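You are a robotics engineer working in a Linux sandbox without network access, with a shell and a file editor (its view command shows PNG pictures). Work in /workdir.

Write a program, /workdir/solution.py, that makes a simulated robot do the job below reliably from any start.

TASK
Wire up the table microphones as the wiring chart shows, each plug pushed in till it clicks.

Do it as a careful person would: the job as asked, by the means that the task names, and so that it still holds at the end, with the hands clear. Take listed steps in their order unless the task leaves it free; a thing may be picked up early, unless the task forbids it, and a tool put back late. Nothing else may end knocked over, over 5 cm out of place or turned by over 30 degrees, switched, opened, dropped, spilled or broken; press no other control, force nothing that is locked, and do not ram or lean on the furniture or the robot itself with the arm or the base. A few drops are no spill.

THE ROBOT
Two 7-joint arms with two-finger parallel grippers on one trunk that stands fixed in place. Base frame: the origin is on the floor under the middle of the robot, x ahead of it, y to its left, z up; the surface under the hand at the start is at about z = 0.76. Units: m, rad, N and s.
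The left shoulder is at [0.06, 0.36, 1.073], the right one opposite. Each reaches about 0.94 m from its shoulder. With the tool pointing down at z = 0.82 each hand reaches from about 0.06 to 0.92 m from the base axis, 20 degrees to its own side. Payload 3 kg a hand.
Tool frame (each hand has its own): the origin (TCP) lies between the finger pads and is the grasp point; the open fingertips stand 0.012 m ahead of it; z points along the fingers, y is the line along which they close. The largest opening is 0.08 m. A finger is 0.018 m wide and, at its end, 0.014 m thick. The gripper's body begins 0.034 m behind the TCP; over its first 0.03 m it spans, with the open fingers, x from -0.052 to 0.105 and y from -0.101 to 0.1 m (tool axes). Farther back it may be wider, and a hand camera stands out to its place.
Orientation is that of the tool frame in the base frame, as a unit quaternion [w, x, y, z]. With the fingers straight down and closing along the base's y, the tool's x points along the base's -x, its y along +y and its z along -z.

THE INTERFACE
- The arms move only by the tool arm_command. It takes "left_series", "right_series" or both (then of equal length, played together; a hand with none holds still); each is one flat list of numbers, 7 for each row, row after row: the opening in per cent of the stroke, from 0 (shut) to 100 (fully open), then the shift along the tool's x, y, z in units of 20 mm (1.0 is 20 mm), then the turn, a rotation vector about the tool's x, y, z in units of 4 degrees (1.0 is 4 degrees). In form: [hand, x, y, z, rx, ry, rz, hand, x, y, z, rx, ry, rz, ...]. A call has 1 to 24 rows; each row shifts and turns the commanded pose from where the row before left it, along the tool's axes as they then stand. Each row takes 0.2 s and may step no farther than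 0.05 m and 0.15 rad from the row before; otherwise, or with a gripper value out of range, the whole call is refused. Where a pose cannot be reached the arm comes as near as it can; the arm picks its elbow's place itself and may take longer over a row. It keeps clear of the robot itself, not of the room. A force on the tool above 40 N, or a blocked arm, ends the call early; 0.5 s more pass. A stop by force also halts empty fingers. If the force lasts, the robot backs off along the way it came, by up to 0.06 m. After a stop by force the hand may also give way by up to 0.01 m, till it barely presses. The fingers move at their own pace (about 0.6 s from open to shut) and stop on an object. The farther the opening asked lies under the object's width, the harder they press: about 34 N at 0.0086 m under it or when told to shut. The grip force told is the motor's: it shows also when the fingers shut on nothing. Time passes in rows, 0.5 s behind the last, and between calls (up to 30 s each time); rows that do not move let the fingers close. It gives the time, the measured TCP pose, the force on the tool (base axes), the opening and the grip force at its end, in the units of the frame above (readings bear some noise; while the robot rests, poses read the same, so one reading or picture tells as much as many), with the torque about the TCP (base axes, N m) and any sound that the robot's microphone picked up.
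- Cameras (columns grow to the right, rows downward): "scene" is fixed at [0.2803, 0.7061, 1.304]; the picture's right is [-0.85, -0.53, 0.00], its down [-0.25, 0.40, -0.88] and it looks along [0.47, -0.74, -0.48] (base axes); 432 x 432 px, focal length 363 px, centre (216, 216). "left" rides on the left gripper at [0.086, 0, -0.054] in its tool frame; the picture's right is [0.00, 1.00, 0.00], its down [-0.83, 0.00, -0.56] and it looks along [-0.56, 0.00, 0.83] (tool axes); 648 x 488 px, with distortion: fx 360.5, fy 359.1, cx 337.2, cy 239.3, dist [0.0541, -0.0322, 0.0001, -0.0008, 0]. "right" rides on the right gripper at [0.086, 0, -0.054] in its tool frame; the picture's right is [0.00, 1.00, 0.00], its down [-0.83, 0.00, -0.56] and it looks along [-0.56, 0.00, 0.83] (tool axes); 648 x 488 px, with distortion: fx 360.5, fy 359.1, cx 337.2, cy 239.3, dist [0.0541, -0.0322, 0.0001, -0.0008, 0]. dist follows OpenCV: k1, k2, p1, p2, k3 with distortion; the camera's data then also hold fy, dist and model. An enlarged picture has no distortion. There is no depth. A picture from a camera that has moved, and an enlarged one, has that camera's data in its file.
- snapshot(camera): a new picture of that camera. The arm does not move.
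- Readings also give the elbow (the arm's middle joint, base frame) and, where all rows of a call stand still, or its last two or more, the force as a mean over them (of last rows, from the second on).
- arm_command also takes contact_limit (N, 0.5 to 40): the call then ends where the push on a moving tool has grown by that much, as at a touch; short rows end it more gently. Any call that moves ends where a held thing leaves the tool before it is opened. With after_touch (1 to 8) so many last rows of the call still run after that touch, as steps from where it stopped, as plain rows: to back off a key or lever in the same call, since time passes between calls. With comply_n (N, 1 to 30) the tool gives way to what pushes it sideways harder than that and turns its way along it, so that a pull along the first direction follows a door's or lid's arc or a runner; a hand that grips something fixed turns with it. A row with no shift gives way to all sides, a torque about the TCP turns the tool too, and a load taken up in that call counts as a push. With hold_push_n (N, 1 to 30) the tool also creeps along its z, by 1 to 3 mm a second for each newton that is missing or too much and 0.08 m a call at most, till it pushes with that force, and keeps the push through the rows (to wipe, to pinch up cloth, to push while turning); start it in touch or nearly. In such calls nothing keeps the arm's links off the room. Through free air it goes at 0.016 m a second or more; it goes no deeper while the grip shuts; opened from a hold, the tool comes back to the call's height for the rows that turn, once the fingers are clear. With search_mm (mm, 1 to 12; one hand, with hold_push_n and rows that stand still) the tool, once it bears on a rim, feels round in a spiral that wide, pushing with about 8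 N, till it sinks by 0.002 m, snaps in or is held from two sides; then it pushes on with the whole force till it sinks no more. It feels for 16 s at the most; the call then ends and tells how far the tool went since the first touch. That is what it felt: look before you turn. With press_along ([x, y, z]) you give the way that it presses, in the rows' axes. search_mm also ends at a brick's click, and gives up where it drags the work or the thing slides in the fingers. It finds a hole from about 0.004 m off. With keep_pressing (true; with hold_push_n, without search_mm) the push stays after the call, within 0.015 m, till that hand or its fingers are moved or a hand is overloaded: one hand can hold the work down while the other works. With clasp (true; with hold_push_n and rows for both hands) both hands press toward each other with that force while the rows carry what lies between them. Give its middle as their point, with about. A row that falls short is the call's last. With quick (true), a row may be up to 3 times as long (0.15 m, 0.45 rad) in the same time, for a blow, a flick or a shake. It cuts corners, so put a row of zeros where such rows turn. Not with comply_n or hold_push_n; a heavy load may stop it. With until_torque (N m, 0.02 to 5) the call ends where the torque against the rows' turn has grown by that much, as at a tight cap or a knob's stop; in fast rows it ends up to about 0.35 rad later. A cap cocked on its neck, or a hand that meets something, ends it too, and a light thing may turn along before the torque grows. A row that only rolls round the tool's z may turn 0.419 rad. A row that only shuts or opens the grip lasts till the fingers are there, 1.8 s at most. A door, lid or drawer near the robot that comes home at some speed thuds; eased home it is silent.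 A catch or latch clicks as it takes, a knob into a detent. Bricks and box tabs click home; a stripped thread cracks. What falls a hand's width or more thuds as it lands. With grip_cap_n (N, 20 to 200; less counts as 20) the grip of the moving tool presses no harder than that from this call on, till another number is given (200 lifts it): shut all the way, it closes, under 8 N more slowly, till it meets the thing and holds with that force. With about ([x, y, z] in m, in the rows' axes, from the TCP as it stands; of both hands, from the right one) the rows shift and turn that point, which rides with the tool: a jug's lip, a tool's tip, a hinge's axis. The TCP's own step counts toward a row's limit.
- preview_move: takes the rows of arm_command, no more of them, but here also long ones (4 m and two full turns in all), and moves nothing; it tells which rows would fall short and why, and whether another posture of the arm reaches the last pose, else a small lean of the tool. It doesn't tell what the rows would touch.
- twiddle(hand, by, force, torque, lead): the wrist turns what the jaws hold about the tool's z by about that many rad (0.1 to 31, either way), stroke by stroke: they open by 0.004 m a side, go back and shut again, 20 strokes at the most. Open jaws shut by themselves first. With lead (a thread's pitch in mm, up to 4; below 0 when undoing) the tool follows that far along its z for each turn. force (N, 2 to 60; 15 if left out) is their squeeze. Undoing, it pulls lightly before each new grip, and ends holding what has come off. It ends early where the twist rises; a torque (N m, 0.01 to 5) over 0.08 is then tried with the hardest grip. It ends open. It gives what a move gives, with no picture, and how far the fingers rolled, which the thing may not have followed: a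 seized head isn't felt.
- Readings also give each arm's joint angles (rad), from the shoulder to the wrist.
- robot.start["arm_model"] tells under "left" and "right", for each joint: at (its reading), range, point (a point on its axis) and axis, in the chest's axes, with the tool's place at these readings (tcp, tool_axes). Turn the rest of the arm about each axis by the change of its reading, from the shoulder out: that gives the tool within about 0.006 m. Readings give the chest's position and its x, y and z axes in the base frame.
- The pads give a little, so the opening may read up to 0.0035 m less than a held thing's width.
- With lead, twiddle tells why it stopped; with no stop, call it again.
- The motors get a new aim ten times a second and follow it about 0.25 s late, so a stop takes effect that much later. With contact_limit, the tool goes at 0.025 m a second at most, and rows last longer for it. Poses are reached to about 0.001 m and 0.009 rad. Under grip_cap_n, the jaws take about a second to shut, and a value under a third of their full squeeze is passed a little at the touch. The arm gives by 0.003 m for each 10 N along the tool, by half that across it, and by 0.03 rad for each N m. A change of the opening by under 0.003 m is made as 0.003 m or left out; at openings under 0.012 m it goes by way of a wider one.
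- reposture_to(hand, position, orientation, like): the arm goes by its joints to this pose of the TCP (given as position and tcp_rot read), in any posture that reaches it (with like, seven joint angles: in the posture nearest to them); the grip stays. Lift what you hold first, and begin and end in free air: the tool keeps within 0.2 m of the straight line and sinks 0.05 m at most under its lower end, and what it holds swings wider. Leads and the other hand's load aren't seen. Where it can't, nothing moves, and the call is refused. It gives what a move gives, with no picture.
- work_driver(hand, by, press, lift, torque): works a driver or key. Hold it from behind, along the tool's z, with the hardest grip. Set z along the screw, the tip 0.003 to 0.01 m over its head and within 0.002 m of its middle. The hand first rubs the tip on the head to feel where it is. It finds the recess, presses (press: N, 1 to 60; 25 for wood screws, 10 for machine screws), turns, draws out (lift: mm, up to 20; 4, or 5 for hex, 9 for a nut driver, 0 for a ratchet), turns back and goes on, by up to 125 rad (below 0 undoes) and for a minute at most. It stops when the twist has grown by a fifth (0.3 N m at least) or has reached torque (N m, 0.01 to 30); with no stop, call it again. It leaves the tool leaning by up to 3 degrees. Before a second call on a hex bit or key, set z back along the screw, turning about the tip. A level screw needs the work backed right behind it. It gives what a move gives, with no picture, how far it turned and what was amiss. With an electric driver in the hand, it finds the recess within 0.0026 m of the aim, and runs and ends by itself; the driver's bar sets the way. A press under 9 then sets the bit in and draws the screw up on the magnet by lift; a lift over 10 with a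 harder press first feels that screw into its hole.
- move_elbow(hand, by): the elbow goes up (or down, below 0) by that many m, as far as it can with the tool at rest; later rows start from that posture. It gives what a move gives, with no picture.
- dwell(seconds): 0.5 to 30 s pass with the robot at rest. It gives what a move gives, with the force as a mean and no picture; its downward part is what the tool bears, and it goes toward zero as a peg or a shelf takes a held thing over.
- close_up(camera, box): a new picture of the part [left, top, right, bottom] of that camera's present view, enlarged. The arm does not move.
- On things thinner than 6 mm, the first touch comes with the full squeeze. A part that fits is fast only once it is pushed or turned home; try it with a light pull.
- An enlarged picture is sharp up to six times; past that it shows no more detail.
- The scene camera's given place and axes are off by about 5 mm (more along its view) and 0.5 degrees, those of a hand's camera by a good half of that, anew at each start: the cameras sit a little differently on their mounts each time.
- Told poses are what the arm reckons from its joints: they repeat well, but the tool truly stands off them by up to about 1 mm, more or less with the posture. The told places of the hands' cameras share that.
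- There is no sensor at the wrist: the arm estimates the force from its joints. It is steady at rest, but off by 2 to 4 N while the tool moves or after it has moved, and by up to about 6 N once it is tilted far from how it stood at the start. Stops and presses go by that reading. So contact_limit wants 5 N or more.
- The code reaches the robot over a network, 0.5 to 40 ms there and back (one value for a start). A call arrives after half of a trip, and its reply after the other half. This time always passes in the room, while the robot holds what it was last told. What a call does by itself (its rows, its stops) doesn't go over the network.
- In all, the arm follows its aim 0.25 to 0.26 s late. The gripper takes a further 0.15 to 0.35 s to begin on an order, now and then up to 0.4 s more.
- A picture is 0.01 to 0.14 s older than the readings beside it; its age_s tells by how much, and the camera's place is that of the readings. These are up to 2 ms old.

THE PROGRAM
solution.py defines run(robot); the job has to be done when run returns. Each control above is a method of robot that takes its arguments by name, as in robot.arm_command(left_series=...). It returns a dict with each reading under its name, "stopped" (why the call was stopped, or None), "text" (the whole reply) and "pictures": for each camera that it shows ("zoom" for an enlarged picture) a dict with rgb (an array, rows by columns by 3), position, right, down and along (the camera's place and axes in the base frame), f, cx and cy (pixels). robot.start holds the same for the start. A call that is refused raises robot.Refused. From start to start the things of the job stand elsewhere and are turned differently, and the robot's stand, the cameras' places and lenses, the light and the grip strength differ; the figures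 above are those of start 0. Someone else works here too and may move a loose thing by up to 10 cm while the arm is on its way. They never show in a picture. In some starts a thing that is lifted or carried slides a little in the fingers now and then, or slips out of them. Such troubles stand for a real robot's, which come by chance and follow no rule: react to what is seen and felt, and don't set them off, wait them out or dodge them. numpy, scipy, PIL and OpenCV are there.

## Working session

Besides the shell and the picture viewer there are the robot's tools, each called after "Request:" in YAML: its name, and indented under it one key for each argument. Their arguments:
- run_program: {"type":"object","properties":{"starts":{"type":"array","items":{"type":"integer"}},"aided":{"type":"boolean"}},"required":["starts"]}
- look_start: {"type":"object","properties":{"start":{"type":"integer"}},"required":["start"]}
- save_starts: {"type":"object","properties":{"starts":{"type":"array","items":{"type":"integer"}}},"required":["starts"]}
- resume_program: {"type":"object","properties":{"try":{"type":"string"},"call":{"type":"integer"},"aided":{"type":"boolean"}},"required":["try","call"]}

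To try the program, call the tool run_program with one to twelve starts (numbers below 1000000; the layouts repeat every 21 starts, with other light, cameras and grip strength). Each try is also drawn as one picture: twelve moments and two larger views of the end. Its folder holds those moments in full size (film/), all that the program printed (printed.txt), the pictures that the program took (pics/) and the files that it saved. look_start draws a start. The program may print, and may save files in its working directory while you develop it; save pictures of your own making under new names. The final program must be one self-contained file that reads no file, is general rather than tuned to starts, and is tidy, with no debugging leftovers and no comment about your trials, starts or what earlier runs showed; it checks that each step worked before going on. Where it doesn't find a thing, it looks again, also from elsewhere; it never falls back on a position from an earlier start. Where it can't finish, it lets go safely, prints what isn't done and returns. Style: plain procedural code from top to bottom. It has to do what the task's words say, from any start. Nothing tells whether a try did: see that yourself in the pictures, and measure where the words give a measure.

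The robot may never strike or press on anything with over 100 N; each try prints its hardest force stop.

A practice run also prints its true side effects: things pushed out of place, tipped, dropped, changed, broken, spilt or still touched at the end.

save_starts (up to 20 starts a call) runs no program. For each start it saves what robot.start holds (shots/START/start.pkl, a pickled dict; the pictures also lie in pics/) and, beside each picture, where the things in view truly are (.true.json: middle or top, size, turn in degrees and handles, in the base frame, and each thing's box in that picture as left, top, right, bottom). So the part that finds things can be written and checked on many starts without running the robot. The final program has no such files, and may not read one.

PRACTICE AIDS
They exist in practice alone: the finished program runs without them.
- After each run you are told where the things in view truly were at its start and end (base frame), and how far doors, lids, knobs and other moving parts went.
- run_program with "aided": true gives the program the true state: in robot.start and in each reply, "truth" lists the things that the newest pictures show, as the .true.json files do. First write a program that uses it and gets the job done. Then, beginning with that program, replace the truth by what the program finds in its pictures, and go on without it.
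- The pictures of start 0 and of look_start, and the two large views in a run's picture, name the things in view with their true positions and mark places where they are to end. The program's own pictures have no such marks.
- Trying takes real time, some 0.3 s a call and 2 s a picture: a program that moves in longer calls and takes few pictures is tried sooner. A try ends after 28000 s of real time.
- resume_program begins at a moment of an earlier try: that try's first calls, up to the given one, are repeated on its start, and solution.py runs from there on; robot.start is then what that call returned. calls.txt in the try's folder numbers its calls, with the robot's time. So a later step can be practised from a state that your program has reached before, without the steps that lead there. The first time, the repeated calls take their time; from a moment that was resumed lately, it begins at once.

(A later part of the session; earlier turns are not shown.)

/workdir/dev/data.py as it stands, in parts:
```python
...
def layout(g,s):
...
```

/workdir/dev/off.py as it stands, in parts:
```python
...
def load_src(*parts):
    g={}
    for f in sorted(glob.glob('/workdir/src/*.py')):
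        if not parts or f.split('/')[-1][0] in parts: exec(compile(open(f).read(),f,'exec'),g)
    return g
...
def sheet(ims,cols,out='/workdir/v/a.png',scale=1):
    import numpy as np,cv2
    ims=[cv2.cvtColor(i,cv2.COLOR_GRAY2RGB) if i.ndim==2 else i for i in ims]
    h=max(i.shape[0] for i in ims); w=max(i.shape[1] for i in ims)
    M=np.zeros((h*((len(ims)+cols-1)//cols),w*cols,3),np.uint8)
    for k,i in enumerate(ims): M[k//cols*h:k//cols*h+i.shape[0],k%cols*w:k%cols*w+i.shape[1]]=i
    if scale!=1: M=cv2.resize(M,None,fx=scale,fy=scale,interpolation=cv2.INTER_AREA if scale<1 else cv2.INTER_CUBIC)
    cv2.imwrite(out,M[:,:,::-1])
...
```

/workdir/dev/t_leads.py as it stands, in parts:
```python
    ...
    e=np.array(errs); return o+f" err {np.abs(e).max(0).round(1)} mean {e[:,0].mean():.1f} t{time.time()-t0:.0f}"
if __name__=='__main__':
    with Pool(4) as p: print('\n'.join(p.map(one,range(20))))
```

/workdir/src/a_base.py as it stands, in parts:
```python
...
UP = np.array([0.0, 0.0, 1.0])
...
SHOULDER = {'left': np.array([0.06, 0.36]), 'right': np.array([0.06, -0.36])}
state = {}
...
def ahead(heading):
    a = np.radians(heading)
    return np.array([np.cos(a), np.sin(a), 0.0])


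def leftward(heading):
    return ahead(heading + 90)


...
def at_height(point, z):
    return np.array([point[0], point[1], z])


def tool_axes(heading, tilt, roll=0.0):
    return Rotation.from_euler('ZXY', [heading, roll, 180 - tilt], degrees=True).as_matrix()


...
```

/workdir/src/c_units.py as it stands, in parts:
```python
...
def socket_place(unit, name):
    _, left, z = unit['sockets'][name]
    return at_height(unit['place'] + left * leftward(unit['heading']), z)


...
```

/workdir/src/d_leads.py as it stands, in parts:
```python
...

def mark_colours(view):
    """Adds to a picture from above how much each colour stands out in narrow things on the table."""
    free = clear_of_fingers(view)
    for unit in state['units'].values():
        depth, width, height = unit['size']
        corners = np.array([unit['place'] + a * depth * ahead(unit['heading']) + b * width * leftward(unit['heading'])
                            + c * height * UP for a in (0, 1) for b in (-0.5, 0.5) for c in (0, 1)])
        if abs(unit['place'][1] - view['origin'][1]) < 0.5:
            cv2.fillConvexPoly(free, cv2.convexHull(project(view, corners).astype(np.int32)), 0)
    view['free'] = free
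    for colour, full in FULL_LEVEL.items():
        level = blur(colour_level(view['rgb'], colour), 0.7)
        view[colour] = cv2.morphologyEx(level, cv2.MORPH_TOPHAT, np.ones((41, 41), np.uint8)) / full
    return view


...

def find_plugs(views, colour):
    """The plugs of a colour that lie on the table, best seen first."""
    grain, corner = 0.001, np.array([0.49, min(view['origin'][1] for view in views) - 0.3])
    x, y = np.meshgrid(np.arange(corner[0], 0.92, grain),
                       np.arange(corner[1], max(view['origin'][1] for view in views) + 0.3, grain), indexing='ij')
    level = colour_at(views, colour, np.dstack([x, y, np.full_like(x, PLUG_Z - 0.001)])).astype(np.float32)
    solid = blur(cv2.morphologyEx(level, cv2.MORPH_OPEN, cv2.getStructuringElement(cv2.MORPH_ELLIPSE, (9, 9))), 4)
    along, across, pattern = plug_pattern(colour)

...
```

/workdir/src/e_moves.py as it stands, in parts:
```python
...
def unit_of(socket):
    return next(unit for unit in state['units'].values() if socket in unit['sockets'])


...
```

View /workdir/v/a.png

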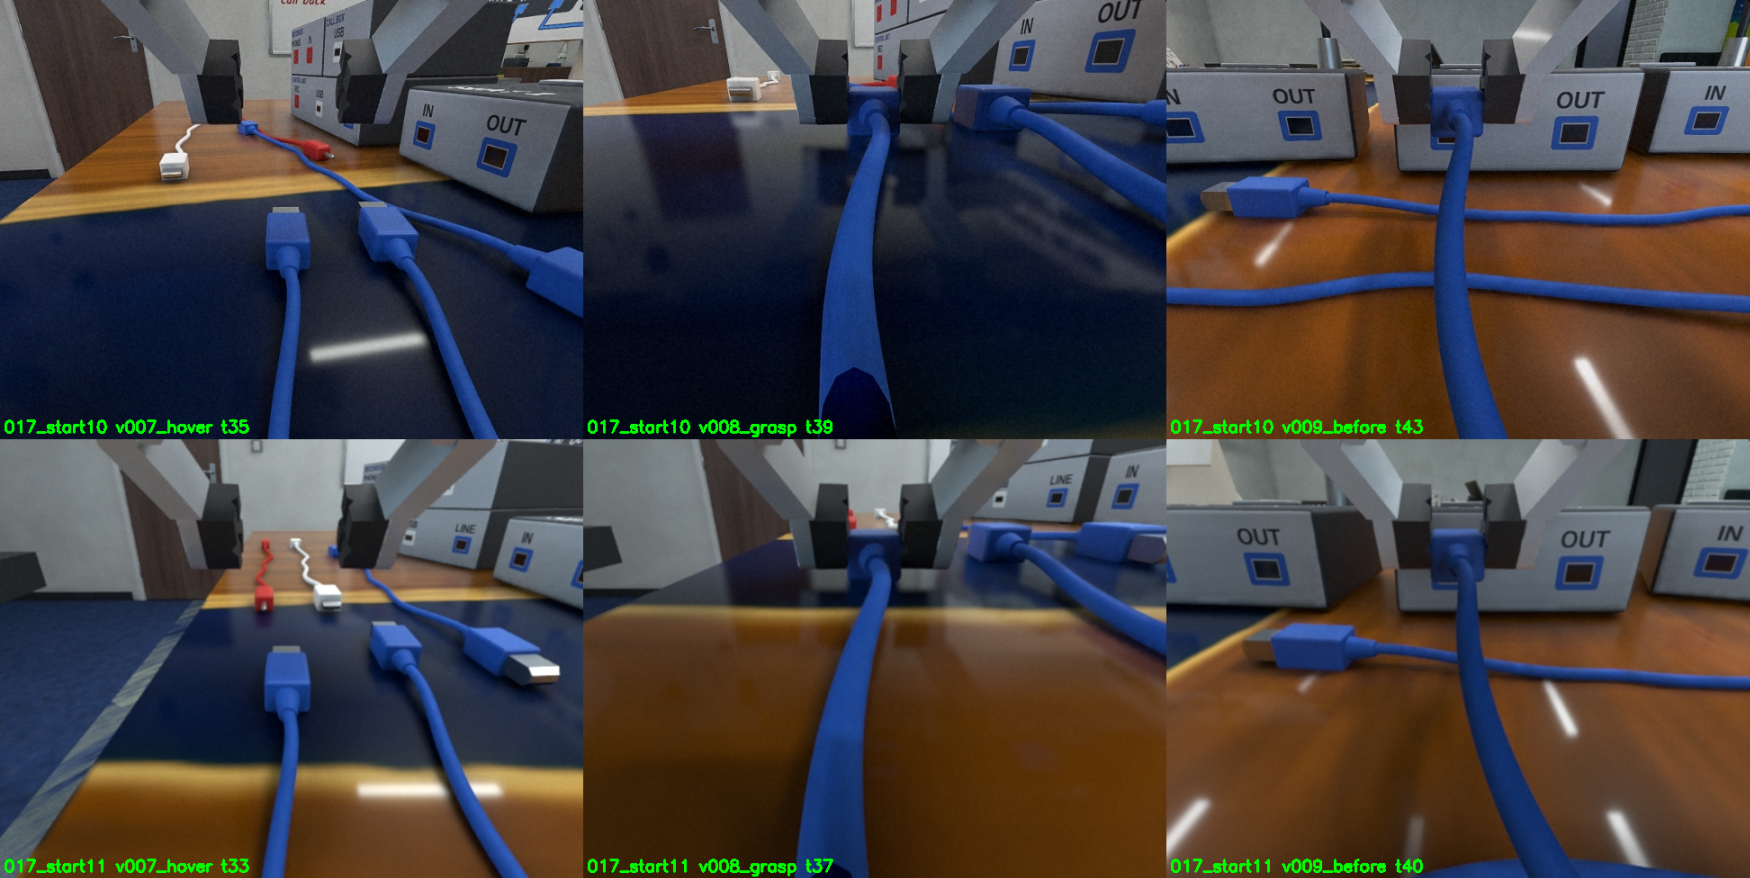

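```bash
cd /workdir; cat > dev/t_room.py <<'E'
import sys; sys.path.insert(0,'/workdir/dev')
from data import *
g=load_src(); globals().update({k:g[k] for k in ('ahead','leftward','UP','tool_axes','socket_place','hand_room','SHOULDER','at_height','state','unit_of')})
def reach(hand,point,heading,tilt,roll=0):
    z=tool_axes(heading,tilt,roll)[:,2]; w=point-0.207*z-at_height(SHOULDER[hand],1.073); a=w@z
    return np.hypot(a,np.sqrt(w@w-a*a)-0.088)
for s in range(20):
    _,units,_=layout(g,s); state['units']=units
    o=f'{s:2d} '
    def st(name,tilt,back,lift,out):
        u=unit_of(name); t=np.radians(tilt)
        return socket_place(u,name)-(0.013+back+out)*ahead(u['heading'])+(lift+0.012*np.cos(t)+0.009*np.sin(t)-0.0065)*UP,u['heading'],tilt
    def room(stn,only):
        P=stn[0]+g['HAND_OUTLINE']@tool_axes(*stn[1:]).T; u=units[only]; d,w,h=u['size']
        l=(P-u['place'])@np.column_stack([ahead(u['heading']),leftward(u['heading']),UP]); out=np.abs(l-[d/2,0,0])-[d/2,w/2,h]
        return out.max(1).min()
    for sty in ((20,.005,.0055),(30,.011,.004),(30,.015,.002)):
        o+=f"{1000*room(st('seat 1 IN',*sty,0.006),'stack'):5.0f}"
    o+=f" OUT {1000*room(st('seat 1 OUT',20,.005,.0055,0.006),'stack'):4.0f}"
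    o+=f" | LINE vs s1 {1000*room(st('control LINE',30,.011,.004,0),'seat 1'):4.0f} |"
    for n,sty in (('control LINE',(30,.011,.004)),('seat 1 IN',(20,.005,.0055)),('seat 1 OUT',(20,.005,.0055)),('seat 2 IN',(20,.005,.0055)),('seat 4 IN',(20,.005,.0055)),('call box USB',(20,.005,.0055))):
        o+=f" {n[-5:]} {reach('left',*st(n,*sty,0)):.2f}/{reach('right',*st(n,*sty,0)):.2f}"
    a=units['stack']; b=units['seat 1']; c=a['place']-0.122*leftward(a['heading']); d=socket_place(b,'seat 1 IN')
    o+=f" corner {1000*(c-d)@ahead(b['heading']):.0f},{1000*(c-d)@leftward(b['heading']):.0f}"
    print(o)
E
python3 dev/t_room.py; grep -n "" runs/024_start21/log.txt | cut -c1-220
```

```text
 0     1   14   18 OUT   17 | LINE vs s1   28 |  LINE 0.61/0.64  1 IN 0.69/0.65 1 OUT 0.72/0.62  2 IN 0.78/0.60  4 IN 0.97/0.56 x USB 0.61/0.68 corner -18,54
 1    35   42   45 OUT   48 | LINE vs s1   14 |  LINE 0.63/0.65  1 IN 0.67/0.63 1 OUT 0.71/0.61  2 IN 0.80/0.62  4 IN 1.02/0.64 x USB 0.62/0.68 corner 25,59
 2     2   15   19 OUT   14 | LINE vs s1   22 |  LINE 0.64/0.63  1 IN 0.71/0.63 1 OUT 0.75/0.61  2 IN 0.82/0.59  4 IN 1.06/0.62 x USB 0.63/0.66 corner -10,52
 3    18   18   20 OUT   19 | LINE vs s1   19 |  LINE 0.63/0.66  1 IN 0.69/0.65 1 OUT 0.72/0.63  2 IN 0.78/0.61  4 IN 0.99/0.58 x USB 0.63/0.70 corner -1,48
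 4     1   13   13 OUT    8 | LINE vs s1   22 |  LINE 0.60/0.67  1 IN 0.66/0.68 1 OUT 0.69/0.65  2 IN 0.76/0.63  4 IN 1.00/0.64 x USB 0.60/0.71 corner -12,44
 5    22   35   35 OUT   28 | LINE vs s1   15 |  LINE 0.58/0.68  1 IN 0.63/0.64 1 OUT 0.66/0.61  2 IN 0.74/0.61  4 IN 0.99/0.62 x USB 0.58/0.72 corner 6,67
 6   -12    0    4 OUT   18 | LINE vs s1   43 |  LINE 0.54/0.69  1 IN 0.62/0.69 1 OUT 0.65/0.66  2 IN 0.71/0.62  4 IN 0.90/0.55 x USB 0.55/0.73 corner -33,55
 7    31   39   43 OUT   41 | LINE vs s1   14 |  LINE 0.66/0.65  1 IN 0.71/0.63 1 OUT 0.75/0.61  2 IN 0.78/0.56  4 IN 1.03/0.59 x USB 0.65/0.69 corner 17,70
 8    42   54   58 OUT   66 | LINE vs s1   -3 |  LINE 0.66/0.64  1 IN 0.69/0.61 1 OUT 0.72/0.59  2 IN 0.80/0.58  4 IN 1.02/0.59 x USB 0.64/0.67 corner 36,75
 9    22   35   39 OUT   33 | LINE vs s1   24 |  LINE 0.62/0.69  1 IN 0.69/0.66 1 OUT 0.72/0.63  2 IN 0.78/0.60  4 IN 1.00/0.58 x USB 0.63/0.73 corner 4,68
10    -1   11   15 OUT   26 | LINE vs s1   34 |  LINE 0.58/0.69  1 IN 0.66/0.68 1 OUT 0.69/0.65  2 IN 0.76/0.63  4 IN 0.96/0.60 x USB 0.59/0.73 corner -19,63
11    17   29   33 OUT   37 | LINE vs s1   14 |  LINE 0.58/0.75  1 IN 0.62/0.73 1 OUT 0.64/0.70  2 IN 0.68/0.66  4 IN 0.88/0.61 x USB 0.58/0.79 corner 8,70
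12    22   34   37 OUT   33 | LINE vs s1   14 |  LINE 0.58/0.76  1 IN 0.62/0.73 1 OUT 0.65/0.70  2 IN 0.69/0.65  4 IN 0.90/0.60 x USB 0.58/0.80 corner 8,72
13   -16   -3    1 OUT    7 | LINE vs s1   42 |  LINE 0.58/0.66  1 IN 0.66/0.67 1 OUT 0.69/0.65  2 IN 0.74/0.61  4 IN 0.96/0.58 x USB 0.58/0.70 corner -34,44
14    32   39   39 OUT   36 | LINE vs s1   14 |  LINE 0.61/0.72  1 IN 0.66/0.68 1 OUT 0.69/0.65  2 IN 0.76/0.62  4 IN 0.93/0.55 x USB 0.62/0.75 corner 14,71
15    30   33   34 OUT   33 | LINE vs s1   14 |  LINE 0.58/0.72  1 IN 0.63/0.69 1 OUT 0.66/0.66  2 IN 0.72/0.64  4 IN 0.95/0.61 x USB 0.59/0.76 corner 12,64
16    -8    5    9 OUT   32 | LINE vs s1   41 |  LINE 0.54/0.74  1 IN 0.62/0.73 1 OUT 0.65/0.69  2 IN 0.70/0.67  4 IN 0.89/0.60 x USB 0.55/0.78 corner -26,70
17    -5    8   12 OUT   14 | LINE vs s1   24 |  LINE 0.55/0.73  1 IN 0.61/0.73 1 OUT 0.64/0.69  2 IN 0.67/0.64  4 IN 0.88/0.56 x USB 0.55/0.77 corner -15,52
18    -2   11   15 OUT   25 | LINE vs s1   33 |  LINE 0.59/0.68  1 IN 0.66/0.68 1 OUT 0.69/0.65  2 IN 0.74/0.61  4 IN 0.98/0.60 x USB 0.59/0.72 corner -17,63
19    50   67   71 OUT   76 | LINE vs s1   -3 |  LINE 0.63/0.71  1 IN 0.64/0.65 1 OUT 0.68/0.62  2 IN 0.74/0.61  4 IN 0.97/0.63 x USB 0.63/0.74 corner 55,59
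1:[49] start [0.774, -0.355, 0.784] -89.0 90 []
2:[55] above [0.774, -0.355, 0.784] -89.0 90 []
3:[56] near [-36.8, -13.7, 3.9] [33.7, -13.8, 33.6] [1.3, -0.1, -2.4] [-0.04, 0.02, 0.28] 0.0  
4:[57] down [-36.7, -13.8, 1.9] [33.8, -13.8, 31.6] [0.6, 0.2, -1.8] [-0.05, 0.02, 0.24] 0.0  
5:[58] down [-36.5, -13.7, 0.6] [33.9, -13.7, 30.5] [0.6, 0.4, -0.1] [-0.08, -0.05, 0.23] 0.1  
6:[58] down [-36.3, -13.7, 0.2] [34.0, -13.7, 30.5] [-1.1, 0.4, 2.9] [-0.08, -0.18, 0.25] 0.2  
7:[59] down [-36.2, -13.7, 0.0] [34.0, -13.7, 30.5] [-2.4, 0.3, 5.0] [-0.06, -0.27, 0.24] 0.0  
8:[60] down [-36.0, -13.6, -0.3] [34.0, -13.7, 30.6] [-3.8, 0.4, 8.0] [-0.05, -0.4, 0.25] 0.1  
9:[60] down [0.774, -0.355, 0.784] -89.0 90 []
10:[60] down [-35.9, -13.7, -0.9] [33.7, -13.7, 30.2] [-5.5, 0.4, 11.0] [-0.04, -0.52, 0.24] 0.1  
11:[62] 1 [-33.6, -13.8, -1.1] [33.8, -13.8, 30.6] [1.0, -1.0, 11.1] [0.05, -0.36, 0.17] 2.2  
12:[63] 2 [-31.9, -13.8, -1.7] [33.3, -13.8, 30.6] [4.7, -0.2, 10.3] [-0.03, -0.27, 0.26] 5.5  
13:[64] 3 [-31.1, -14.0, -1.5] [30.7, -13.9, 30.6] [1.0, -0.2, 10.7] [0.0, -0.25, 0.35] 7.0  
14:[66] 4 [-30.5, -14.2, -2.1] [28.8, -14.1, 30.5] [-1.6, -1.3, 10.1] [-0.04, -0.25, 0.47] 10.2  
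15:[67] 5 [-28.8, -14.1, -1.6] [25.3, -14.3, 30.5] [-5.3, 0.4, 11.2] [-0.05, -0.45, 0.34] 4.3  
16:[69] 6 [-28.3, -14.1, -2.3] [24.2, -14.1, 30.6] [-6.1, 0.2, 10.3] [0.01, -0.3, 0.27] 9.4  
17:[71] 7 [-27.0, -14.0, -1.6] [20.6, -14.0, 30.7] [-8.3, -0.8, 10.4] [0.13, -0.23, 0.33] 6.9  
18:[72] 8 [-26.3, -14.0, -2.9] [19.6, -14.1, 30.5] [-6.3, -1.0, 12.6] [0.06, 0.13, 0.42] 13.2  
19:[74] 9 [-25.1, -13.6, -2.6] [16.4, -13.7, 30.4] [-10.8, -1.6, 11.4] [0.29, 0.0, 0.29] 9.8  
20:[76] 10 [-23.0, -13.6, -2.9] [14.3, -13.8, 30.4] [-11.1, -1.2, 10.6] [0.2, -0.22, 0.2] 9.7 heard: snap 
21:[76] end [0.783, -0.354, 0.784] -88.0 91 []
22:[79] off [0.783, -0.354, 0.784] -88.0 89 []
```

```bash
cd /workdir; cat > dev/t_false.py <<'E'
import sys; sys.path.insert(0,'/workdir/dev')
from data import *
from multiprocessing import Pool
g=load_src()
def one(s):
    over,units,true=layout(g,s); g['state']['units']=units
    views=[g['mark_colours'](v) for v in over]; out=[]
    for c,n in (('blue',8),('red',2),('white',2)):
        for p in g['find_plugs'](views,c)[n:]:
            v=min(views,key=lambda v:np.linalg.norm(v['origin']-p['place']))
            a,b=np.meshgrid(np.arange(0.05,-0.05,-0.0006),np.arange(0.05,-0.05,-0.0006),indexing='ij')
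            px=g['project'](v,p['place']+np.dstack([a,b,0*a])); im=(g['sample'](v['rgb'],px)*(0.4+0.6*g['sample'](v['free'],px))[...,None]).astype(np.uint8)
            cv2.putText(im,f"{s} {c[0]} {p['fit']:.2f}",(2,14),0,0.5,(0,255,0),1); cv2.circle(im,(83,83),2,(0,255,0),-1); out.append((p['fit'],im))
    return out,[round(1000*u.get('rise',0),1) for u in units.values()],sorted(set(round(p['place'][2],4) for p in true))
if __name__=='__main__':
    with Pool(2) as p: R=p.map(one,range(20))
    print([r[1:] for r in R[::3]])
    A=sorted([x for r in R for x in r[0]],key=lambda x:-x[0]); print(len(A)); sheet([a[1] for a in A[:40]],10)
E
python3 dev/t_false.py
```

```text
[([np.float64(-0.7), np.float64(-0.3), np.float64(-0.5), np.float64(-0.5), np.float64(-0.6)], [np.float64(0.766)]), ([np.float64(-0.7), np.float64(-0.3), np.float64(0.3), np.float64(0.4), np.float64(-0.1)], [np.float64(0.766)]), ([np.float64(0.7), np.float64(0.4), np.float64(-0.3), np.float64(0.4), np.float64(1.3)], [np.float64(0.766), np.float64(0.767)]), ([np.float64(0.3), np.float64(-0.9), np.float64(0.1), np.float64(0.6), np.float64(1.0)], [np.float64(0.766), np.float64(0.767)]), ([np.float64(0.6), np.float64(0.9), np.float64(1.0), np.float64(1.1), np.float64(0.4)], [np.float64(0.766), np.float64(0.767)]), ([np.float64(0.5), np.float64(0.6), np.float64(1.1), np.float64(0.6), np.float64(0.4)], [np.float64(0.766), np.float64(0.767), np.float64(0.768)]), ([np.float64(0.7), np.float64(0.1), np.float64(-0.3), np.float64(-0.1), np.float64(0.2)], [np.float64(0.766)])]
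860
```

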